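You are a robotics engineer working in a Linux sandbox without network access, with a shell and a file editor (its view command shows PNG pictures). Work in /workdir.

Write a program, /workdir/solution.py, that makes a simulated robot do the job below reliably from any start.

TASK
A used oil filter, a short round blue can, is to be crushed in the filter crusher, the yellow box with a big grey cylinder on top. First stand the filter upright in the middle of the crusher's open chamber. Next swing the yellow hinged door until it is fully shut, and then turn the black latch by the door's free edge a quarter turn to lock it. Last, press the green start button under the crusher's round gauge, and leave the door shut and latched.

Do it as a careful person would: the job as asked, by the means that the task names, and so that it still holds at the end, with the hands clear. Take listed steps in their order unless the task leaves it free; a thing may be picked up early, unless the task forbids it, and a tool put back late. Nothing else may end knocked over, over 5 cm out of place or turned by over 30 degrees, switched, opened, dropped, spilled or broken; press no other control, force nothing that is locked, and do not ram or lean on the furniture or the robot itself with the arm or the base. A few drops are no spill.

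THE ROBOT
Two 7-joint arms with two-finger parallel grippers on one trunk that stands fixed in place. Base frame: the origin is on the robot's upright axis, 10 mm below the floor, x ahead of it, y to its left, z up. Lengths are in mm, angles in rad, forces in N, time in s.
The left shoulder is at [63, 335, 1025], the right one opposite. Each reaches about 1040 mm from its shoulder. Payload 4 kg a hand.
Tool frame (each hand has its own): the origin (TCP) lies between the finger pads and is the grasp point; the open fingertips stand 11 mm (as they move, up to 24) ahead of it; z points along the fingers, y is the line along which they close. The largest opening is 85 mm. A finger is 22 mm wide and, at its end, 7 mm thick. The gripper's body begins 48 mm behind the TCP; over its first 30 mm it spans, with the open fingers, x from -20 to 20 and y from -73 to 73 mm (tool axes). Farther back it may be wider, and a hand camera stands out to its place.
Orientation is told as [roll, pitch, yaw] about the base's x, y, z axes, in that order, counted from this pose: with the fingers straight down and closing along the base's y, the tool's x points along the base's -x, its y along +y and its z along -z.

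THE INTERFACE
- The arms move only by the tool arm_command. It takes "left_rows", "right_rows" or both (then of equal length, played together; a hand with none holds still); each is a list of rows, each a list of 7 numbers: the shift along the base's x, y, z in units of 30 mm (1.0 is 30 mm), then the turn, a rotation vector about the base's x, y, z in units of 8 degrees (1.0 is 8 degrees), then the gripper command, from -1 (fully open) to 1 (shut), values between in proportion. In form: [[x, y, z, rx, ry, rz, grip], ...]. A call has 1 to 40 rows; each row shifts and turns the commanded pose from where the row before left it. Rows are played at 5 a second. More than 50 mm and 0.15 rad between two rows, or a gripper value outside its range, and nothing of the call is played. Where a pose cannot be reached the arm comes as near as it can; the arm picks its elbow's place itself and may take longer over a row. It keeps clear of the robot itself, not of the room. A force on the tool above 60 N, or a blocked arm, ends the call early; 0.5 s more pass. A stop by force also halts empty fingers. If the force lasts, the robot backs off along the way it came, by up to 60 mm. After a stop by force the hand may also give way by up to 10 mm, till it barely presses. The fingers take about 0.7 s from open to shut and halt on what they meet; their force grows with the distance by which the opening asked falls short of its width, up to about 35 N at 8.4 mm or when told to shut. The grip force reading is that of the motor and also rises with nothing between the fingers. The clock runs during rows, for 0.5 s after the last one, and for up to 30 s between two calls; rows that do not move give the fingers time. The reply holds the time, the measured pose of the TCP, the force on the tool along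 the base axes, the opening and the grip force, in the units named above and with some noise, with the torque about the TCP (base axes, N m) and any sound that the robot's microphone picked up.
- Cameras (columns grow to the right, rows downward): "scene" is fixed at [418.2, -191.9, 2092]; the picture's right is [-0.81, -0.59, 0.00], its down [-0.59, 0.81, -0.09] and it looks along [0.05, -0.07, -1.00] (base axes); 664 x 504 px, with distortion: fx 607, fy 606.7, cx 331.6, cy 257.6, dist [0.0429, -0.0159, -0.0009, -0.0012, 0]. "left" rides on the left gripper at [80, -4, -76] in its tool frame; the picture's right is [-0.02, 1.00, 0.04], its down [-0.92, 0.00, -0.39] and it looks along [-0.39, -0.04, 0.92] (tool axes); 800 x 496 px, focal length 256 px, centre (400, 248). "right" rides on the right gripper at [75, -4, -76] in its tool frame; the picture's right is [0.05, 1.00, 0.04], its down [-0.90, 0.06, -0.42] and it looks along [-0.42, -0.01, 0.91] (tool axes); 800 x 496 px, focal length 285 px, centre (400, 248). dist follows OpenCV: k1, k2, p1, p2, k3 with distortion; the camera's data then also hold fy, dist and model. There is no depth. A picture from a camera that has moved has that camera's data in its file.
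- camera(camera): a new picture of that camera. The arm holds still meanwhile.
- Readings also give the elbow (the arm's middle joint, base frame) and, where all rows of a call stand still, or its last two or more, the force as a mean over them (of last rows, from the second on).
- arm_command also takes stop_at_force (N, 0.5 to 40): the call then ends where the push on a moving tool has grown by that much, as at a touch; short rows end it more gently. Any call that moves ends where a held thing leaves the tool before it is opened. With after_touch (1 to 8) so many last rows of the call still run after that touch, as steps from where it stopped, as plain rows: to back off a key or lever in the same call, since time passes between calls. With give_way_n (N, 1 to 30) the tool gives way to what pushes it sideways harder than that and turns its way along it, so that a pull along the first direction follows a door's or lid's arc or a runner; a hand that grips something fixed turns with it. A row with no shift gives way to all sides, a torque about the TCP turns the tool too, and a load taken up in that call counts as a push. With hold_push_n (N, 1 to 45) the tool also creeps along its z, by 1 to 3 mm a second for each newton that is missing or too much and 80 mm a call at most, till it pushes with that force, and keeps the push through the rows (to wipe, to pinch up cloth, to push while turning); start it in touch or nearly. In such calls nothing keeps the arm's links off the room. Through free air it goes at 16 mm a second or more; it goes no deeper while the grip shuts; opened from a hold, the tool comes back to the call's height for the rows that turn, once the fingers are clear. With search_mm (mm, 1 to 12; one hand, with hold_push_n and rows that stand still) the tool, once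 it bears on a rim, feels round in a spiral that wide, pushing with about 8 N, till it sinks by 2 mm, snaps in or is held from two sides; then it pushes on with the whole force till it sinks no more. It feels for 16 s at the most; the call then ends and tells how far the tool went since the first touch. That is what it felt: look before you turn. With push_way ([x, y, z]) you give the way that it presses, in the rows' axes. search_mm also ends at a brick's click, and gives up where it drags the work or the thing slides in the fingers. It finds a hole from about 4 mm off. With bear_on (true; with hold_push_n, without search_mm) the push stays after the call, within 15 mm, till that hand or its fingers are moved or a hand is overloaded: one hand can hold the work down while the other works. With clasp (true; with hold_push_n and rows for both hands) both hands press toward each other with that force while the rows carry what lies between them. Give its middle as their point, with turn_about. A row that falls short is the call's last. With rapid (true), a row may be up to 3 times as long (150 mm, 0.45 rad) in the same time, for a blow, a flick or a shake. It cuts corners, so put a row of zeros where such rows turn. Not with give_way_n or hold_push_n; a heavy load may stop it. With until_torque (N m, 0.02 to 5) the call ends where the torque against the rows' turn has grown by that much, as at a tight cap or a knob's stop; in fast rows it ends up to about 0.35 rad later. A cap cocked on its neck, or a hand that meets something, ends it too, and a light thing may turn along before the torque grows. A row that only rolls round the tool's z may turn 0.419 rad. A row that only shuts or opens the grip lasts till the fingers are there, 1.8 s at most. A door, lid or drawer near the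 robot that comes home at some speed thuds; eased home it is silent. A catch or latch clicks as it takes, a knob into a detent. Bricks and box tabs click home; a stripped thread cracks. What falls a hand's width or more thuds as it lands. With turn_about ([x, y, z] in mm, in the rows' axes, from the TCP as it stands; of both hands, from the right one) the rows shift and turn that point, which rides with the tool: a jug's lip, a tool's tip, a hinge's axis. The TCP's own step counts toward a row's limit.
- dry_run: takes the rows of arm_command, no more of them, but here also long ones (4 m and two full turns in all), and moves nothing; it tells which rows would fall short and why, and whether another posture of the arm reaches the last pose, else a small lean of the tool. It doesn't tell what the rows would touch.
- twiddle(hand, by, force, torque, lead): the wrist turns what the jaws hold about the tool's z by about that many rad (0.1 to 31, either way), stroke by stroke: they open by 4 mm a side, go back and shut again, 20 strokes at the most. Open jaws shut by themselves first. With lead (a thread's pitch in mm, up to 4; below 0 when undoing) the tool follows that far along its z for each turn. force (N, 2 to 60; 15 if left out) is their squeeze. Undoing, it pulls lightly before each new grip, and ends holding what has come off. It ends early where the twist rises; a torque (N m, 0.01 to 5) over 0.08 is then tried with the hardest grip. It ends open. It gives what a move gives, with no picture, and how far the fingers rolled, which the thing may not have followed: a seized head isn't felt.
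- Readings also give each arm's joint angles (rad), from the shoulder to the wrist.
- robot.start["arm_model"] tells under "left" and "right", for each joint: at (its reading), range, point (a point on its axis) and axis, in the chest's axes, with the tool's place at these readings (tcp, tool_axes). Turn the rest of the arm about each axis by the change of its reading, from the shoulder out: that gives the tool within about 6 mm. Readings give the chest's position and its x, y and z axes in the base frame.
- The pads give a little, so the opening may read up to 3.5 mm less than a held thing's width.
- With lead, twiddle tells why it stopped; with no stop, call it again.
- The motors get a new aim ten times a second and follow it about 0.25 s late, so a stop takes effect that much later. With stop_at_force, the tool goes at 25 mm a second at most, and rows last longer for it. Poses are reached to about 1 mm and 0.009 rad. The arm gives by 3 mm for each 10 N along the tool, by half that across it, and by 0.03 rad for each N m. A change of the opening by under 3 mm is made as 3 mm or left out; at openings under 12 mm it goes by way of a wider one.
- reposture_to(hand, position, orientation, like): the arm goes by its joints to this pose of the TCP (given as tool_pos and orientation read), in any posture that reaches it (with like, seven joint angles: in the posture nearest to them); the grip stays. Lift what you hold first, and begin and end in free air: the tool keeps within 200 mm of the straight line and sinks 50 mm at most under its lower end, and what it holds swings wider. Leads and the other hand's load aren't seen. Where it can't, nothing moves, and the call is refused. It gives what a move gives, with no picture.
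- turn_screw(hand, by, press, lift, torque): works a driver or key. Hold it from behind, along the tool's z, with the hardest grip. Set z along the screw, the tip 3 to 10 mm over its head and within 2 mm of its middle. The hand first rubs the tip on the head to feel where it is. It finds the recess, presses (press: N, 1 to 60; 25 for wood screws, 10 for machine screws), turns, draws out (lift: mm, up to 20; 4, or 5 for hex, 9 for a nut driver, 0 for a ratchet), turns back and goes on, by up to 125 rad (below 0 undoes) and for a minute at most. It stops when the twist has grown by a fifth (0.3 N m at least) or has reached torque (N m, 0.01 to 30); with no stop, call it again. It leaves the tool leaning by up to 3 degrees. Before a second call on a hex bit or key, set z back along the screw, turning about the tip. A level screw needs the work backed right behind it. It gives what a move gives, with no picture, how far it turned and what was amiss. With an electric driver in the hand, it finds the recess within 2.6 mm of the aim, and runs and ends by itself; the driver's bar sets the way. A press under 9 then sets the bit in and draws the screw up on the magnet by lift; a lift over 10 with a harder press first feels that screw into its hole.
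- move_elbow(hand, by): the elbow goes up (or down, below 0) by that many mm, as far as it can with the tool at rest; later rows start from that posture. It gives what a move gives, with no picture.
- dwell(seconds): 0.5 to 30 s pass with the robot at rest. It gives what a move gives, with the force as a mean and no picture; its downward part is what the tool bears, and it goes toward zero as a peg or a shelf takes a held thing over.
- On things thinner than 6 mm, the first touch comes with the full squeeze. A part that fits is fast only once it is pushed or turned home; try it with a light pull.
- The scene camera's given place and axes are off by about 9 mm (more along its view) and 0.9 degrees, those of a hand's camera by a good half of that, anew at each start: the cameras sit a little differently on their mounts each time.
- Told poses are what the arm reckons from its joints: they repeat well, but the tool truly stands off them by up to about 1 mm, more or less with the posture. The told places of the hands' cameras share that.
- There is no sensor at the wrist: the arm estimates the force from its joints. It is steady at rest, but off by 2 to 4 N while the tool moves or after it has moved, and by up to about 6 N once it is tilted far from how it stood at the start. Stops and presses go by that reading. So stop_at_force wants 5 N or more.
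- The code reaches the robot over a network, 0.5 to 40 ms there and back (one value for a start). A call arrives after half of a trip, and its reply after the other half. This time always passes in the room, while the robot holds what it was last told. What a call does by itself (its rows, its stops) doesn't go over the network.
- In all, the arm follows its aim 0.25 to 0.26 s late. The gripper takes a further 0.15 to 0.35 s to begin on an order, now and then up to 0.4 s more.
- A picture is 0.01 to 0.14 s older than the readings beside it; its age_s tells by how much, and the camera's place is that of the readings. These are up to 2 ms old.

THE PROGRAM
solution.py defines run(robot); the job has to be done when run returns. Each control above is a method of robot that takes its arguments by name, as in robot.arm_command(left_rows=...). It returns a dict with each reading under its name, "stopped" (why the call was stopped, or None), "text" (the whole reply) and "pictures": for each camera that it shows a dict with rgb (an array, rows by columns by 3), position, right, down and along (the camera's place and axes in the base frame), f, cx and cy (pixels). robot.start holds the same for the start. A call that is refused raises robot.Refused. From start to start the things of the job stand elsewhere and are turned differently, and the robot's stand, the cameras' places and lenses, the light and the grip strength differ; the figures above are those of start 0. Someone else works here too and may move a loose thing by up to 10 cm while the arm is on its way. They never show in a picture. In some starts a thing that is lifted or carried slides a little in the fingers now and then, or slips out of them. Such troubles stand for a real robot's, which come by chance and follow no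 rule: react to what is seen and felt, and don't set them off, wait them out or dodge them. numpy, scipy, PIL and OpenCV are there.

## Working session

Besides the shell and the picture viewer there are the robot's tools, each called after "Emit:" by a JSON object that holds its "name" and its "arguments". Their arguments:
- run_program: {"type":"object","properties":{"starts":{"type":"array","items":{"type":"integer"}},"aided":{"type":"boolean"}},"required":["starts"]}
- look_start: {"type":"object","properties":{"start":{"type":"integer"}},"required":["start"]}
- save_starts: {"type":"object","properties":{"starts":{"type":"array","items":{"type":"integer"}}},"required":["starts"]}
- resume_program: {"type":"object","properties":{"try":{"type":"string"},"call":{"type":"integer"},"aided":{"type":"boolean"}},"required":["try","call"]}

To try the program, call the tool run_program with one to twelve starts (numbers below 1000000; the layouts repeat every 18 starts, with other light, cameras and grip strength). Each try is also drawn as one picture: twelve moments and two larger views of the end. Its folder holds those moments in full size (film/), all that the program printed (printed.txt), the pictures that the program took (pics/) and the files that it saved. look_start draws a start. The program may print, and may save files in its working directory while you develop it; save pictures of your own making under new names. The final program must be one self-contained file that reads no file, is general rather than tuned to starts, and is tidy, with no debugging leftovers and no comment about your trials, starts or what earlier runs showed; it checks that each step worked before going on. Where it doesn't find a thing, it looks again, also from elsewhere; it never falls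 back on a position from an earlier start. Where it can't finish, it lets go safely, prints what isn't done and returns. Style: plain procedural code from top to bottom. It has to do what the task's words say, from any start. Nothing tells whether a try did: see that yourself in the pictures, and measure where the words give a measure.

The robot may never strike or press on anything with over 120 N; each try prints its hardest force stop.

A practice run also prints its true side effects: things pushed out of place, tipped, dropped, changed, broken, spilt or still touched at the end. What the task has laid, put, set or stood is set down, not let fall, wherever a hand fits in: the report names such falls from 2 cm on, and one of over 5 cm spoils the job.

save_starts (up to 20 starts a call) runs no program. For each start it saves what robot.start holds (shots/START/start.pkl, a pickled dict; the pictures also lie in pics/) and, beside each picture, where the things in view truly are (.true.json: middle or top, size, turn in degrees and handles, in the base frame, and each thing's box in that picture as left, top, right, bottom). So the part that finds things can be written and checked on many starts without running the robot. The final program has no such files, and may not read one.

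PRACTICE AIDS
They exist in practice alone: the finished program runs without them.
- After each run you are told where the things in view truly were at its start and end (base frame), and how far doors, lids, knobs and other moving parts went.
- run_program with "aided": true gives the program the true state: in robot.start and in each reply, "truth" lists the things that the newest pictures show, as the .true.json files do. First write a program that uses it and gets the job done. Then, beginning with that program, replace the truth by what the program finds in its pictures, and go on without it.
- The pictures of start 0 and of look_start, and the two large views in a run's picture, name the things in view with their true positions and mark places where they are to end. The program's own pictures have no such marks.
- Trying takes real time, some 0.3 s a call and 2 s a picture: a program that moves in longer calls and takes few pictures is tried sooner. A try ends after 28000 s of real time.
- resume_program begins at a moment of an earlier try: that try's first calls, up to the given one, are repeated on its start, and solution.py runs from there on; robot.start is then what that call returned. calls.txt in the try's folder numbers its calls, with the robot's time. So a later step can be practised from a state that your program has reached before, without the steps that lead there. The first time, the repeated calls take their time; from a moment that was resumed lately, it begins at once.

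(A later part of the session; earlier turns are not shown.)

Emit:
{"name": "run_program", "arguments": {"starts": [0,1,2,3,4,5,6,7,8], "aided": true}}

```text
start 0: the program ran to its end; ended at 25 s after 17 calls; force stops 0; side effects: none; picture: runs/007_start0/film.png
truly, at the start (base frame, mm): used oil filter middle [729.0, -311.0, 915.0], turned 131.0 degrees; filter crusher chamber top [891.0, -10.0, 920.0], turned -86.0 degrees; filter crusher door middle [629.0, 104.0, 1012.0], turned to 105.6 degrees (shut 0.0, open 110.0); filter crusher door latch middle [746.0, -148.0, 1111.0], turned to 90.0 degrees (shut 0.0, open 90.0); filter crusher start button middle [776.0, -174.0, 960.0], slid to -0.0 (shut 0.0, open 5.0)
truly, at the end (base frame, mm): used oil filter middle [729.0, -311.0, 915.0], turned 131.0 degrees; filter crusher chamber top [891.0, -10.0, 920.0], turned -86.0 degrees; filter crusher door middle [629.0, 104.0, 1012.0], turned to 105.6 degrees (shut 0.0, open 110.0); filter crusher door latch middle [746.0, -148.0, 1111.0], turned to 90.0 degrees (shut 0.0, open 90.0); filter crusher start button middle [776.0, -174.0, 960.0], slid to -0.0 (shut 0.0, open 5.0); oil filter crusher gauge needle middle [759.0, -169.0, 1034.0], turned to -0.0 degrees (shut 0.0, open 270.0); filter dome middle [729.0, -311.0, 954.0], slid to 0.0 (shut 0.0, open 38.0); crusher ram middle [891.0, -10.0, 1101.0], slid to 0.1 (shut 0.0, open 85.0)
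truly, parts that move: filter crusher door turns from 0 (shut) to 110 (open) degrees: 105.6 at the start, 105.6 to 105.6 on the way, 105.6 at the end; filter crusher door latch turns from 0 (shut) to 90 (open) degrees: 90 at the start, 90 to 90 on the way, 90 at the end; filter crusher start button slides from 0 (shut) to 5 (open) mm: -0 at the start, -0 to -0 on the way, -0 at the end; filter dome slides from 0 (shut) to 38 (open) mm: 0 at the start, 0 to 0 on the way, 0 at the end; oil filter crusher gauge needle turns from 0 (shut) to 270 (open) degrees: -0 at the start, -0 to -0 on the way, -0 at the end; crusher ram slides from 0 (shut) to 85 (open) mm: 0.1 at the start, 0.1 to 0.1 on the way, 0.1 at the end
  look 0 t 8.4 [-414.1 -126.1  332.4   15.1   35.     0.2] q [ 0.4 -0.3 -0.3  1.8  0.4  0.7 -0.5]
  look 1 t 12.0 [-335.9 -105.6  238.7   14.9   35.     0.2] q [ 0.4 -0.  -0.   1.9  0.1  0.3 -0.2]
  look 2 t 18.1 [-293.4  -64.4  134.2    5.2   15.    -0.1] q [ 0.8  0.4  0.2  2.3 -0.6 -0.8  0.2]
  look 3 t 25.3 [-258.1 -123.8  116.1   30.1    9.9    0.1] q [ 0.1  0.5  0.1  2.2  0.7 -1.1 -0.3]
RES frame err [0.4 0.3 1.3] latch [-165.3 -127.4  184.7] door -0.1 fix [ 5.  -2.7  1.8 -0.4 -0.3  0.4]
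RES filter [array([ 0.3, -1.2, 21.3,  0. ]), array([-0. , -0.4, 21.3,  0. ]), array([-0.7,  1.2, 21.3,  0. ]), array([-1.1,  2.3, 21.3,  0. ])]

start 1: the program ran to its end; ended at 48 s after 27 calls; force stops 0; side effects: none; picture: runs/007_start1/film.png
truly, at the start (base frame, mm): used oil filter middle [577.0, -226.0, 897.0], turned -66.0 degrees; filter crusher chamber top [890.0, -115.0, 902.0], turned -91.0 degrees; filter crusher door middle [638.0, 16.0, 994.0], turned to 102.4 degrees (shut 0.0, open 110.0); filter crusher door latch middle [732.0, -239.0, 1093.0], turned to 90.0 degrees (shut 0.0, open 90.0); filter crusher start button middle [760.0, -267.0, 942.0], slid to -0.0 (shut 0.0, open 5.0); filter dome middle [577.0, -226.0, 936.0], slid to 0.0 (shut 0.0, open 38.0)
truly, at the end (base frame, mm): used oil filter middle [577.0, -226.0, 897.0], turned -66.0 degrees; filter crusher chamber top [890.0, -115.0, 902.0], turned -91.0 degrees; filter crusher door middle [638.0, 16.0, 994.0], turned to 102.4 degrees (shut 0.0, open 110.0); filter crusher door latch middle [732.0, -239.0, 1093.0], turned to 90.0 degrees (shut 0.0, open 90.0); filter crusher start button middle [760.0, -267.0, 942.0], slid to -0.0 (shut 0.0, open 5.0); filter dome middle [577.0, -226.0, 936.0], slid to 0.0 (shut 0.0, open 38.0); oil filter crusher gauge needle middle [744.0, -261.0, 1016.0], turned to -0.0 degrees (shut 0.0, open 270.0); crusher ram middle [890.0, -115.0, 1083.0], slid to 0.1 (shut 0.0, open 85.0)
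truly, parts that move: filter crusher door turns from 0 (shut) to 110 (open) degrees: 102.4 at the start, 102.4 to 102.4 on the way, 102.4 at the end; filter crusher door latch turns from 0 (shut) to 90 (open) degrees: 90 at the start, 90 to 90 on the way, 90 at the end; filter crusher start button slides from 0 (shut) to 5 (open) mm: -0 at the start, -0 to -0 on the way, -0 at the end; filter dome slides from 0 (shut) to 38 (open) mm: 0 at the start, 0 to 0 on the way, 0 at the end; oil filter crusher gauge needle turns from 0 (shut) to 270 (open) degrees: -0 at the start, -0 to -0 on the way, -0 at the end; crusher ram slides from 0 (shut) to 85 (open) mm: 0.1 at the start, 0.1 to 0.1 on the way, 0.1 at the end
  look 0 t 20.9 [-424.1  -50.1  333.1   -0.    34.9    0.2] q [ 0.6 -0.2 -0.4  1.8 -2.3 -1.4  1.6]
  look 1 t 27.3 [-335.6 -104.8  239.    15.    34.9    0.3] q [ 1.1 -0.1  0.8  2.1 -2.5 -0.2  2.5]
  look 2 t 37.7 [-291.7  -22.   133.8   -9.9   15.    -0. ] q [ 1.   0.5  0.2  2.1 -1.2 -1.   0.4]
  look 3 t 47.6 [-257.7 -123.7  116.1   29.7    9.8   -0.3] q [ 0.   0.6  0.2  2.3  0.7 -1.3 -0.3]
RES frame err [ 0.9 -1.7  0.5] latch [-165.6 -125.4  185.5] door -0.2 fix [-2.4 -2.   7.5  0.1  0.4  0.3]
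RES filter [array([ 2.5, -0.3, 20.5,  0. ]), array([ 0.2, -0.7, 20.5,  0. ]), None, array([-0.4, -1.3, 20.5,  0. ])]

start 2: the program ran to its end; ended at 31 s after 20 calls; force stops 0; side effects: none; picture: runs/007_start2/film.png
truly, at the start (base frame, mm): used oil filter middle [546.0, -187.0, 912.0], turned -113.0 degrees; filter crusher chamber top [880.0, -48.0, 917.0], turned -86.0 degrees; filter crusher door middle [618.0, 70.0, 1009.0], turned to 108.2 degrees (shut 0.0, open 110.0); filter crusher door latch middle [735.0, -187.0, 1108.0], turned to 90.0 degrees (shut 0.0, open 90.0); filter crusher start button middle [766.0, -213.0, 957.0], slid to -0.0 (shut 0.0, open 5.0); filter dome middle [546.0, -187.0, 951.0], slid to 0.0 (shut 0.0, open 38.0)
truly, at the end (base frame, mm): used oil filter middle [546.0, -187.0, 912.0], turned -113.0 degrees; filter crusher chamber top [880.0, -48.0, 917.0], turned -86.0 degrees; filter crusher door middle [618.0, 70.0, 1009.0], turned to 108.2 degrees (shut 0.0, open 110.0); filter crusher door latch middle [735.0, -187.0, 1108.0], turned to 90.0 degrees (shut 0.0, open 90.0); filter crusher start button middle [766.0, -213.0, 957.0], slid to -0.0 (shut 0.0, open 5.0); oil filter crusher gauge needle middle [749.0, -208.0, 1031.0], turned to -0.0 degrees (shut 0.0, open 270.0); filter dome middle [546.0, -187.0, 951.0], slid to 0.0 (shut 0.0, open 38.0); crusher ram middle [880.0, -48.0, 1098.0], slid to 0.1 (shut 0.0, open 85.0)
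truly, parts that move: filter crusher door turns from 0 (shut) to 110 (open) degrees: 108.2 at the start, 108.2 to 108.2 on the way, 108.2 at the end; filter crusher door latch turns from 0 (shut) to 90 (open) degrees: 90 at the start, 90 to 90 on the way, 90 at the end; filter crusher start button slides from 0 (shut) to 5 (open) mm: -0 at the start, -0 to -0 on the way, -0 at the end; filter dome slides from 0 (shut) to 38 (open) mm: 0 at the start, 0 to 0 on the way, 0 at the end; oil filter crusher gauge needle turns from 0 (shut) to 270 (open) degrees: -0 at the start, -0 to -0 on the way, -0 at the end; crusher ram slides from 0 (shut) to 85 (open) mm: 0.1 at the start, 0.1 to 0.1 on the way, 0.1 at the end
  look 0 t 10.4 [-384.7 -197.   332.1   30.    35.     0.1] q [ 0.7 -0.3  0.4  1.9 -0.2  0.7  0.4]
  look 1 t 14.1 [-335.8 -105.5  239.3   15.4   35.1    0.4] q [ 0.6 -0.1  0.3  2.  -0.2  0.3  0.2]
  look 2 t 21.4 [-296.7  -20.4  105.3  -10.     5.3    0.3] q [ 1.3  0.7  0.6  2.2 -1.  -1.   0. ]
  look 3 t 31.0 [-258.1 -123.9  115.6   30.1   10.    -0.1] q [ 0.3  0.6  0.6  2.3  0.8 -1.4 -0.5]
RES frame err [ 0.6 -0.6  1.2] latch [-164.7 -127.4  184.8] door -0.2 fix [ 6.9 -4.9  7.8  0.4 -0.  -0.1]
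RES filter [array([ 0.3,  1. , 21.2,  0. ]), array([ 1.2,  1.1, 21.2,  0. ]), None, None]

start 3: the program ran to its end; ended at 49 s after 29 calls; force stops 0; side effects: none; picture: runs/007_start3/film.png
truly, at the start (base frame, mm): used oil filter middle [461.0, -95.0, 903.0], turned 78.0 degrees; filter crusher chamber top [840.0, -128.0, 908.0], turned -92.0 degrees; filter crusher door middle [590.0, -1.0, 1000.0], turned to 97.1 degrees (shut 0.0, open 110.0); filter crusher door latch middle [680.0, -249.0, 1099.0], turned to 90.0 degrees (shut 0.0, open 90.0); filter crusher start button middle [707.0, -278.0, 948.0], slid to -0.0 (shut 0.0, open 5.0); filter dome middle [461.0, -95.0, 942.0], slid to 0.0 (shut 0.0, open 38.0); oil filter crusher gauge needle middle [691.0, -271.0, 1022.0], turned to -0.0 degrees (shut 0.0, open 270.0)
truly, at the end (base frame, mm): used oil filter middle [461.0, -95.0, 903.0], turned 78.0 degrees; filter crusher chamber top [840.0, -128.0, 908.0], turned -92.0 degrees; filter crusher door middle [590.0, -1.0, 1000.0], turned to 97.1 degrees (shut 0.0, open 110.0); filter crusher door latch middle [680.0, -249.0, 1099.0], turned to 90.0 degrees (shut 0.0, open 90.0); filter crusher start button middle [707.0, -278.0, 948.0], slid to -0.0 (shut 0.0, open 5.0); oil filter crusher gauge needle middle [691.0, -271.0, 1022.0], turned to -0.0 degrees (shut 0.0, open 270.0); filter dome middle [461.0, -95.0, 942.0], slid to 0.0 (shut 0.0, open 38.0); crusher ram middle [840.0, -128.0, 1089.0], slid to 0.1 (shut 0.0, open 85.0); screenwash tap middle [639.0, 606.0, 1238.0], turned to -0.0 degrees (shut 0.0, open 90.0)
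truly, parts that move: filter crusher door turns from 0 (shut) to 110 (open) degrees: 97.1 at the start, 97.1 to 97.1 on the way, 97.1 at the end; filter crusher door latch turns from 0 (shut) to 90 (open) degrees: 90 at the start, 90 to 90 on the way, 90 at the end; filter crusher start button slides from 0 (shut) to 5 (open) mm: -0 at the start, -0 to -0 on the way, -0 at the end; filter dome slides from 0 (shut) to 38 (open) mm: 0 at the start, 0 to 0 on the way, 0 at the end; oil filter crusher gauge needle turns from 0 (shut) to 270 (open) degrees: -0 at the start, -0 to -0 on the way, -0 at the end; screenwash tap turns from 0 (shut) to 90 (open) degrees: -0 at the start, -0 to -0 on the way, -0 at the end; crusher ram slides from 0 (shut) to 85 (open) mm: 0.1 at the start, 0.1 to 0.1 on the way, 0.1 at the end
  look 0 t 23.2 [-424.1  -49.9  332.3    0.1   35.    -0.4] q [ 2.6  0.4  2.1  1.7  0.3  0.9 -0.8]
  look 1 t 30.3 [-335.6 -105.1  238.9   14.9   35.     0.1] q [ 1.6 -0.5  0.8  2.2  1.3  0.8 -1.2]
  look 2 t 38.0 [-292.   -21.5  134.3  -10.    15.1    0.1] q [ 0.8  0.5 -0.2  2.2  1.9  1.2 -2.7]
  look 3 t 48.6 [-252.3 -120.6  140.9   29.7   20.    -0.1] q [-1.1  1.  -1.6  2.3  2.6  0.6 -1.7]
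RES frame err [ 3.3 -3.8  1.5] latch [-167.3 -124.8  184.5] door -0.6 fix [-1.1 -1.  -0.4  0.4 -0.3 -0. ]
RES filter [array([ 1.2, -0. , 21.5,  0. ]), array([ 2. ,  1. , 21.5,  0. ]), None, array([ 5.3, -3.2, 21.5,  0. ])]

start 4: the program ran to its end; ended at 39 s after 23 calls; force stops 0; side effects: none; picture: runs/007_start4/film.png
truly, at the start (base frame, mm): used oil filter middle [514.0, -207.0, 900.0], turned 110.0 degrees; filter crusher chamber top [866.0, -82.0, 905.0], turned -89.0 degrees; filter crusher door middle [610.0, 46.0, 998.0], turned to 105.2 degrees (shut 0.0, open 110.0); filter crusher door latch middle [713.0, -211.0, 1096.0], turned to 90.0 degrees (shut 0.0, open 90.0); filter crusher start button middle [742.0, -239.0, 945.0], slid to -0.0 (shut 0.0, open 5.0); filter dome middle [514.0, -207.0, 939.0], slid to 0.0 (shut 0.0, open 38.0)
truly, at the end (base frame, mm): used oil filter middle [514.0, -207.0, 900.0], turned 110.0 degrees; filter crusher chamber top [866.0, -82.0, 905.0], turned -89.0 degrees; filter crusher door middle [610.0, 46.0, 998.0], turned to 105.2 degrees (shut 0.0, open 110.0); filter crusher door latch middle [713.0, -211.0, 1096.0], turned to 90.0 degrees (shut 0.0, open 90.0); filter crusher start button middle [742.0, -239.0, 945.0], slid to -0.0 (shut 0.0, open 5.0); oil filter crusher gauge needle middle [725.0, -233.0, 1019.0], turned to -0.0 degrees (shut 0.0, open 270.0); filter dome middle [514.0, -207.0, 939.0], slid to 0.0 (shut 0.0, open 38.0); crusher ram middle [866.0, -82.0, 1086.0], slid to 0.1 (shut 0.0, open 85.0)
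truly, parts that move: filter crusher door turns from 0 (shut) to 110 (open) degrees: 105.2 at the start, 105.2 to 105.2 on the way, 105.2 at the end; filter crusher door latch turns from 0 (shut) to 90 (open) degrees: 90 at the start, 90 to 90 on the way, 90 at the end; filter crusher start button slides from 0 (shut) to 5 (open) mm: -0 at the start, -0 to -0 on the way, -0 at the end; filter dome slides from 0 (shut) to 38 (open) mm: 0 at the start, 0 to 0 on the way, 0 at the end; oil filter crusher gauge needle turns from 0 (shut) to 270 (open) degrees: -0 at the start, -0 to -0 on the way, -0 at the end; crusher ram slides from 0 (shut) to 85 (open) mm: 0.1 at the start, 0.1 to 0.1 on the way, 0.1 at the end
  look 0 t 16.4 [-413.6 -126.4  332.5   15.3   35.2    0.1] q [ 0.9 -0.3  0.1  1.8  0.7  0.8 -0.8]
  look 1 t 20.5 [-335.4 -105.3  239.2   15.2   35.     0.3] q [ 0.9 -0.2  0.5  2.1  0.5  0.3 -0.5]
  look 2 t 28.8 [-296.7  -20.3  104.5   -9.8    4.8    0. ] q [ 1.4  0.8  0.6  2.2 -1.1 -1.  -0. ]
  look 3 t 38.5 [-257.6 -123.6  115.8   29.9    9.8   -0.1] q [ 0.4  0.6  0.7  2.4  0.8 -1.5 -0.5]
RES frame err [0.8 0.7 1. ] latch [-166.3 -127.4  185. ] door 0.0 fix [-0.1  5.8 -4.2  0.1  0.6 -0.2]
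RES filter [array([ 50.4, 731.2,  21. ,   0. ]), array([-0.2,  0.2, 21. ,  0. ]), None, None]

start 5: the program ran to its end; ended at 52 s after 29 calls; force stops 0; side effects: none; picture: runs/007_start5/film.png
truly, at the start (base frame, mm): used oil filter middle [510.0, 38.0, 906.0], turned -163.0 degrees; filter crusher chamber top [875.0, -35.0, 911.0], turned -88.0 degrees; filter crusher door middle [619.0, 96.0, 1003.0], turned to 108.7 degrees (shut 0.0, open 110.0); filter crusher door latch middle [723.0, -167.0, 1102.0], turned to 90.0 degrees (shut 0.0, open 90.0); filter crusher start button middle [753.0, -194.0, 951.0], slid to -0.0 (shut 0.0, open 5.0); filter dome middle [510.0, 38.0, 945.0], slid to 0.0 (shut 0.0, open 38.0)
truly, at the end (base frame, mm): used oil filter middle [510.0, 38.0, 906.0], turned -163.0 degrees; filter crusher chamber top [875.0, -35.0, 911.0], turned -88.0 degrees; filter crusher door middle [619.0, 96.0, 1003.0], turned to 108.7 degrees (shut 0.0, open 110.0); filter crusher door latch middle [723.0, -167.0, 1102.0], turned to 90.0 degrees (shut 0.0, open 90.0); filter crusher start button middle [753.0, -194.0, 951.0], slid to -0.0 (shut 0.0, open 5.0); oil filter crusher gauge needle middle [736.0, -189.0, 1025.0], turned to -0.0 degrees (shut 0.0, open 270.0); filter dome middle [510.0, 38.0, 945.0], slid to 0.0 (shut 0.0, open 38.0); crusher ram middle [875.0, -35.0, 1092.0], slid to 0.1 (shut 0.0, open 85.0)
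truly, parts that move: filter crusher door turns from 0 (shut) to 110 (open) degrees: 108.7 at the start, 108.7 to 108.7 on the way, 108.7 at the end; filter crusher door latch turns from 0 (shut) to 90 (open) degrees: 90 at the start, 90 to 90 on the way, 90 at the end; filter crusher start button slides from 0 (shut) to 5 (open) mm: -0 at the start, -0 to -0 on the way, -0 at the end; filter dome slides from 0 (shut) to 38 (open) mm: 0 at the start, 0 to 0 on the way, 0 at the end; oil filter crusher gauge needle turns from 0 (shut) to 270 (open) degrees: -0 at the start, -0 to -0 on the way, -0 at the end; crusher ram slides from 0 (shut) to 85 (open) mm: 0.1 at the start, 0.1 to 0.1 on the way, 0.1 at the end
  travel True [-0.1 -0.  -0.2  0.   0.   0.  -0. ]
  look 0 t 25.4 [-424.4  -50.   332.7    0.1   34.9   -0.1] q [ 0.7  0.  -0.4  1.6 -2.2 -1.2  1.8]
  look 1 t 31.2 [-335.6 -105.   238.9   14.8   35.2   -0.1] q [ 0.9 -0.1  0.5  2.  -2.6 -0.3  2.5]
  look 2 t 41.5 [-292.1  -21.6  134.2   -9.8   14.8   -0.1] q [ 1.2  0.6  0.4  2.1 -1.3 -0.9  0.5]
  look 3 t 51.6 [-257.7 -123.8  116.    30.    10.     0.1] q [ 0.3  0.6  0.4  2.3  0.6 -1.3 -0.3]
RES frame err [ 0.3 -1.1  0.1] latch [-165.2 -125.9  185.9] door -0.2 fix [ 4.4 -3.4 -3.7 -0.3 -0.5  0.2]
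RES filter [array([ 1. ,  0.5, 20.1,  0. ]), array([ 0.4, -0.5, 20.1,  0. ]), None, None]

start 6: the program ran to its end; ended at 42 s after 24 calls; force stops 0; side effects: none; picture: runs/007_start6/film.png
truly, at the start (base frame, mm): used oil filter middle [450.0, -216.0, 915.0], turned 0.0 degrees; filter crusher chamber top [822.0, -174.0, 920.0], turned -96.0 degrees; filter crusher door middle [581.0, -34.0, 1012.0], turned to 95.0 degrees (shut 0.0, open 110.0); filter crusher door latch middle [653.0, -283.0, 1111.0], turned to 90.0 degrees (shut 0.0, open 90.0); filter crusher start button middle [678.0, -314.0, 960.0], slid to -0.0 (shut 0.0, open 5.0); filter dome middle [450.0, -216.0, 954.0], slid to 0.0 (shut 0.0, open 38.0); oil filter crusher gauge needle middle [662.0, -306.0, 1034.0], turned to -0.0 degrees (shut 0.0, open 270.0)
truly, at the end (base frame, mm): used oil filter middle [450.0, -216.0, 915.0], turned 0.0 degrees; filter crusher chamber top [822.0, -174.0, 920.0], turned -96.0 degrees; filter crusher door middle [581.0, -34.0, 1012.0], turned to 95.0 degrees (shut 0.0, open 110.0); filter crusher door latch middle [653.0, -283.0, 1111.0], turned to 90.0 degrees (shut 0.0, open 90.0); filter crusher start button middle [678.0, -314.0, 960.0], slid to -0.0 (shut 0.0, open 5.0); oil filter crusher gauge needle middle [662.0, -306.0, 1034.0], turned to -0.0 degrees (shut 0.0, open 270.0); filter dome middle [450.0, -216.0, 954.0], slid to 0.0 (shut 0.0, open 38.0); crusher ram middle [822.0, -174.0, 1101.0], slid to 0.1 (shut 0.0, open 85.0)
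truly, parts that move: filter crusher door turns from 0 (shut) to 110 (open) degrees: 95 at the start, 95 to 95 on the way, 95 at the end; filter crusher door latch turns from 0 (shut) to 90 (open) degrees: 90 at the start, 90 to 90 on the way, 90 at the end; filter crusher start button slides from 0 (shut) to 5 (open) mm: -0 at the start, -0 to -0 on the way, -0 at the end; filter dome slides from 0 (shut) to 38 (open) mm: 0 at the start, 0 to 0 on the way, 0 at the end; oil filter crusher gauge needle turns from 0 (shut) to 270 (open) degrees: -0 at the start, -0 to -0 on the way, -0 at the end; crusher ram slides from 0 (shut) to 85 (open) mm: 0.1 at the start, 0.1 to 0.1 on the way, 0.1 at the end
  look 0 t 15.3 [-413.8 -126.4  332.4   15.2   35.     0.1] q [ 0.4 -0.4 -0.1  1.9  0.5  0.8 -0.7]
  look 1 t 19.1 [-335.7 -105.   239.    14.8   34.8   -0.1] q [ 0.5 -0.3  0.1  2.2  0.5  0.4 -0.6]
  look 2 t 29.6 [-297.   -20.7  104.7  -10.     5.1    0.1] q [ 1.5  0.8  0.7  2.3 -1.3 -1.   0. ]
  look 3 t 42.2 [-234.6 -154.2  116.2   45.     9.9   -0. ] q [-0.2  0.6  0.4  2.3  1.3 -1.5 -0.4]
RES frame err [ 0.2 -0.3 -0. ] latch [-165.8 -127.5  186. ] door -0.5 fix [ 0.2  4.8 -0.8 -0.2  0.4  0.5]
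RES filter [array([-0.2,  1.3, 20. ,  0. ]), array([ 0.7,  1.5, 20. ,  0. ]), None, None]

start 7: the program ran to its end; ended at 41 s after 25 calls; force stops 0; side effects: none; picture: runs/007_start7/film.png
truly, at the start (base frame, mm): used oil filter middle [326.0, -541.0, 896.0], turned -124.0 degrees; filter crusher chamber top [496.0, -774.0, 901.0], turned -140.0 degrees; filter crusher door middle [416.0, -506.0, 994.0], turned to 95.6 degrees (shut 0.0, open 110.0); filter crusher door latch middle [298.0, -738.0, 1093.0], turned to 90.0 degrees (shut 0.0, open 90.0); filter crusher start button middle [295.0, -778.0, 941.0], slid to -0.0 (shut 0.0, open 5.0); filter dome middle [326.0, -541.0, 936.0], slid to 0.0 (shut 0.0, open 38.0); oil filter crusher gauge needle middle [289.0, -762.0, 1015.0], turned to -0.0 degrees (shut 0.0, open 270.0); crusher ram middle [496.0, -774.0, 1083.0], slid to 0.1 (shut 0.0, open 85.0)
truly, at the end (base frame, mm): used oil filter middle [326.0, -541.0, 896.0], turned -124.0 degrees; filter crusher chamber top [496.0, -774.0, 901.0], turned -140.0 degrees; filter crusher door middle [416.0, -506.0, 994.0], turned to 95.6 degrees (shut 0.0, open 110.0); filter crusher door latch middle [298.0, -738.0, 1093.0], turned to 90.0 degrees (shut 0.0, open 90.0); filter crusher start button middle [295.0, -778.0, 941.0], slid to -0.0 (shut 0.0, open 5.0); oil filter crusher gauge needle middle [289.0, -762.0, 1015.0], turned to -0.0 degrees (shut 0.0, open 270.0); filter dome middle [326.0, -541.0, 936.0], slid to 0.0 (shut 0.0, open 38.0); crusher ram middle [496.0, -774.0, 1083.0], slid to 0.1 (shut 0.0, open 85.0)
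truly, parts that move: filter crusher door turns from 0 (shut) to 110 (open) degrees: 95.6 at the start, 95.6 to 95.6 on the way, 95.6 at the end; filter crusher door latch turns from 0 (shut) to 90 (open) degrees: 90 at the start, 90 to 90 on the way, 90 at the end; filter crusher start button slides from 0 (shut) to 5 (open) mm: -0 at the start, -0 to -0 on the way, -0 at the end; filter dome slides from 0 (shut) to 38 (open) mm: 0 at the start, 0 to 0 on the way, 0 at the end; oil filter crusher gauge needle turns from 0 (shut) to 270 (open) degrees: -0 at the start, -0 to -0 on the way, -0 at the end; crusher ram slides from 0 (shut) to 85 (open) mm: 0.1 at the start, 0.1 to 0.1 on the way, 0.1 at the end
  look 0 t 15.4 [-413.8   26.1  332.6  -15.1   35.3   -0. ] q [-0.6 -0.5 -0.9  1.8  0.6  1.6 -1.5]
  look 1 t 23.8 [-335.7 -105.2  238.9   14.7   35.    -0.2] q [-0.2 -0.9  0.5  2.3  0.5  0.7 -0. ]
  look 2 t 29.3 [-248.4  -29.4  210.4   -9.7   45.     0.1] q [-0.5 -0.3  0.   2.2  0.6  0.6 -0.9]
  look 3 t 41.1 [-234.4 -154.7  116.3   44.7    9.9   -0.1] q [-2.1  0.7 -0.2  2.1  1.9 -1.4 -0.4]
RES frame err [-0.6 -2.   0.8] latch [-165.4 -126.7  185.2] door -0.6 fix [-4.4  5.3  0.5  0.2 -0.2 -0. ]
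RES filter [None, array([-1.7,  0.8, 20.8,  0. ]), array([ 2.5,  0.5, 20.8,  0. ]), array([ 1. , -3.5, 20.8,  0. ])]

start 8: the program ran to its end; ended at 46 s after 26 calls; force stops 0; side effects: none; picture: runs/007_start8/film.png
truly, at the start (base frame, mm): used oil filter middle [490.0, 138.0, 901.0], turned -132.0 degrees; filter crusher chamber top [881.0, -25.0, 906.0], turned -87.0 degrees; filter crusher door middle [619.0, 82.0, 998.0], turned to 100.0 degrees (shut 0.0, open 110.0); filter crusher door latch middle [733.0, -161.0, 1097.0], turned to 90.0 degrees (shut 0.0, open 90.0); filter crusher start button middle [763.0, -187.0, 946.0], slid to -0.0 (shut 0.0, open 5.0); filter dome middle [490.0, 138.0, 940.0], slid to 0.0 (shut 0.0, open 38.0); oil filter crusher gauge needle middle [747.0, -182.0, 1020.0], turned to -0.0 degrees (shut 0.0, open 270.0)
truly, at the end (base frame, mm): used oil filter middle [490.0, 138.0, 901.0], turned -132.0 degrees; filter crusher chamber top [881.0, -25.0, 906.0], turned -87.0 degrees; filter crusher door middle [619.0, 82.0, 998.0], turned to 100.0 degrees (shut 0.0, open 110.0); filter crusher door latch middle [733.0, -161.0, 1097.0], turned to 90.0 degrees (shut 0.0, open 90.0); filter crusher start button middle [763.0, -187.0, 946.0], slid to -0.0 (shut 0.0, open 5.0); oil filter crusher gauge needle middle [747.0, -182.0, 1020.0], turned to -0.0 degrees (shut 0.0, open 270.0); crusher ram middle [881.0, -25.0, 1087.0], slid to 0.1 (shut 0.0, open 85.0); filter dome middle [490.0, 138.0, 940.0], slid to 0.0 (shut 0.0, open 38.0); screenwash jug middle [472.0, 627.0, 946.0], turned 158.0 degrees
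truly, parts that move: filter crusher door turns from 0 (shut) to 110 (open) degrees: 100 at the start, 100 to 100 on the way, 100 at the end; filter crusher door latch turns from 0 (shut) to 90 (open) degrees: 90 at the start, 90 to 90 on the way, 90 at the end; filter crusher start button slides from 0 (shut) to 5 (open) mm: -0 at the start, -0 to -0 on the way, -0 at the end; filter dome slides from 0 (shut) to 38 (open) mm: 0 at the start, 0 to 0 on the way, 0 at the end; oil filter crusher gauge needle turns from 0 (shut) to 270 (open) degrees: -0 at the start, -0 to -0 on the way, -0 at the end; crusher ram slides from 0 (shut) to 85 (open) mm: 0.1 at the start, 0.1 to 0.1 on the way, 0.1 at the end
  look 0 t 19.8 [-424.4  -50.   332.4    0.1   34.8    0.1] q [ 0.7 -0.  -0.4  1.7 -2.2 -1.2  1.7]
  look 1 t 25.8 [-335.7 -105.   239.3   14.5   35.1   -0.4] q [ 1.1 -0.1  0.7  2.  -2.6 -0.3  2.6]
  look 2 t 36.3 [-291.8  -21.4  134.2  -10.    15.2    0.1] q [ 1.1  0.5  0.2  2.1 -1.2 -0.9  0.5]
  look 3 t 46.4 [-257.9 -124.   116.    30.    10.     0.1] q [ 0.2  0.6  0.2  2.3  0.7 -1.2 -0.3]
RES frame err [-2.7 -0.3 -0.4] latch [-162.9 -125.2  186.4] door 0.5 fix [-1.4  0.1 15.  -0.6  0.7 -0.3]
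RES filter [None, None, None, None]
```

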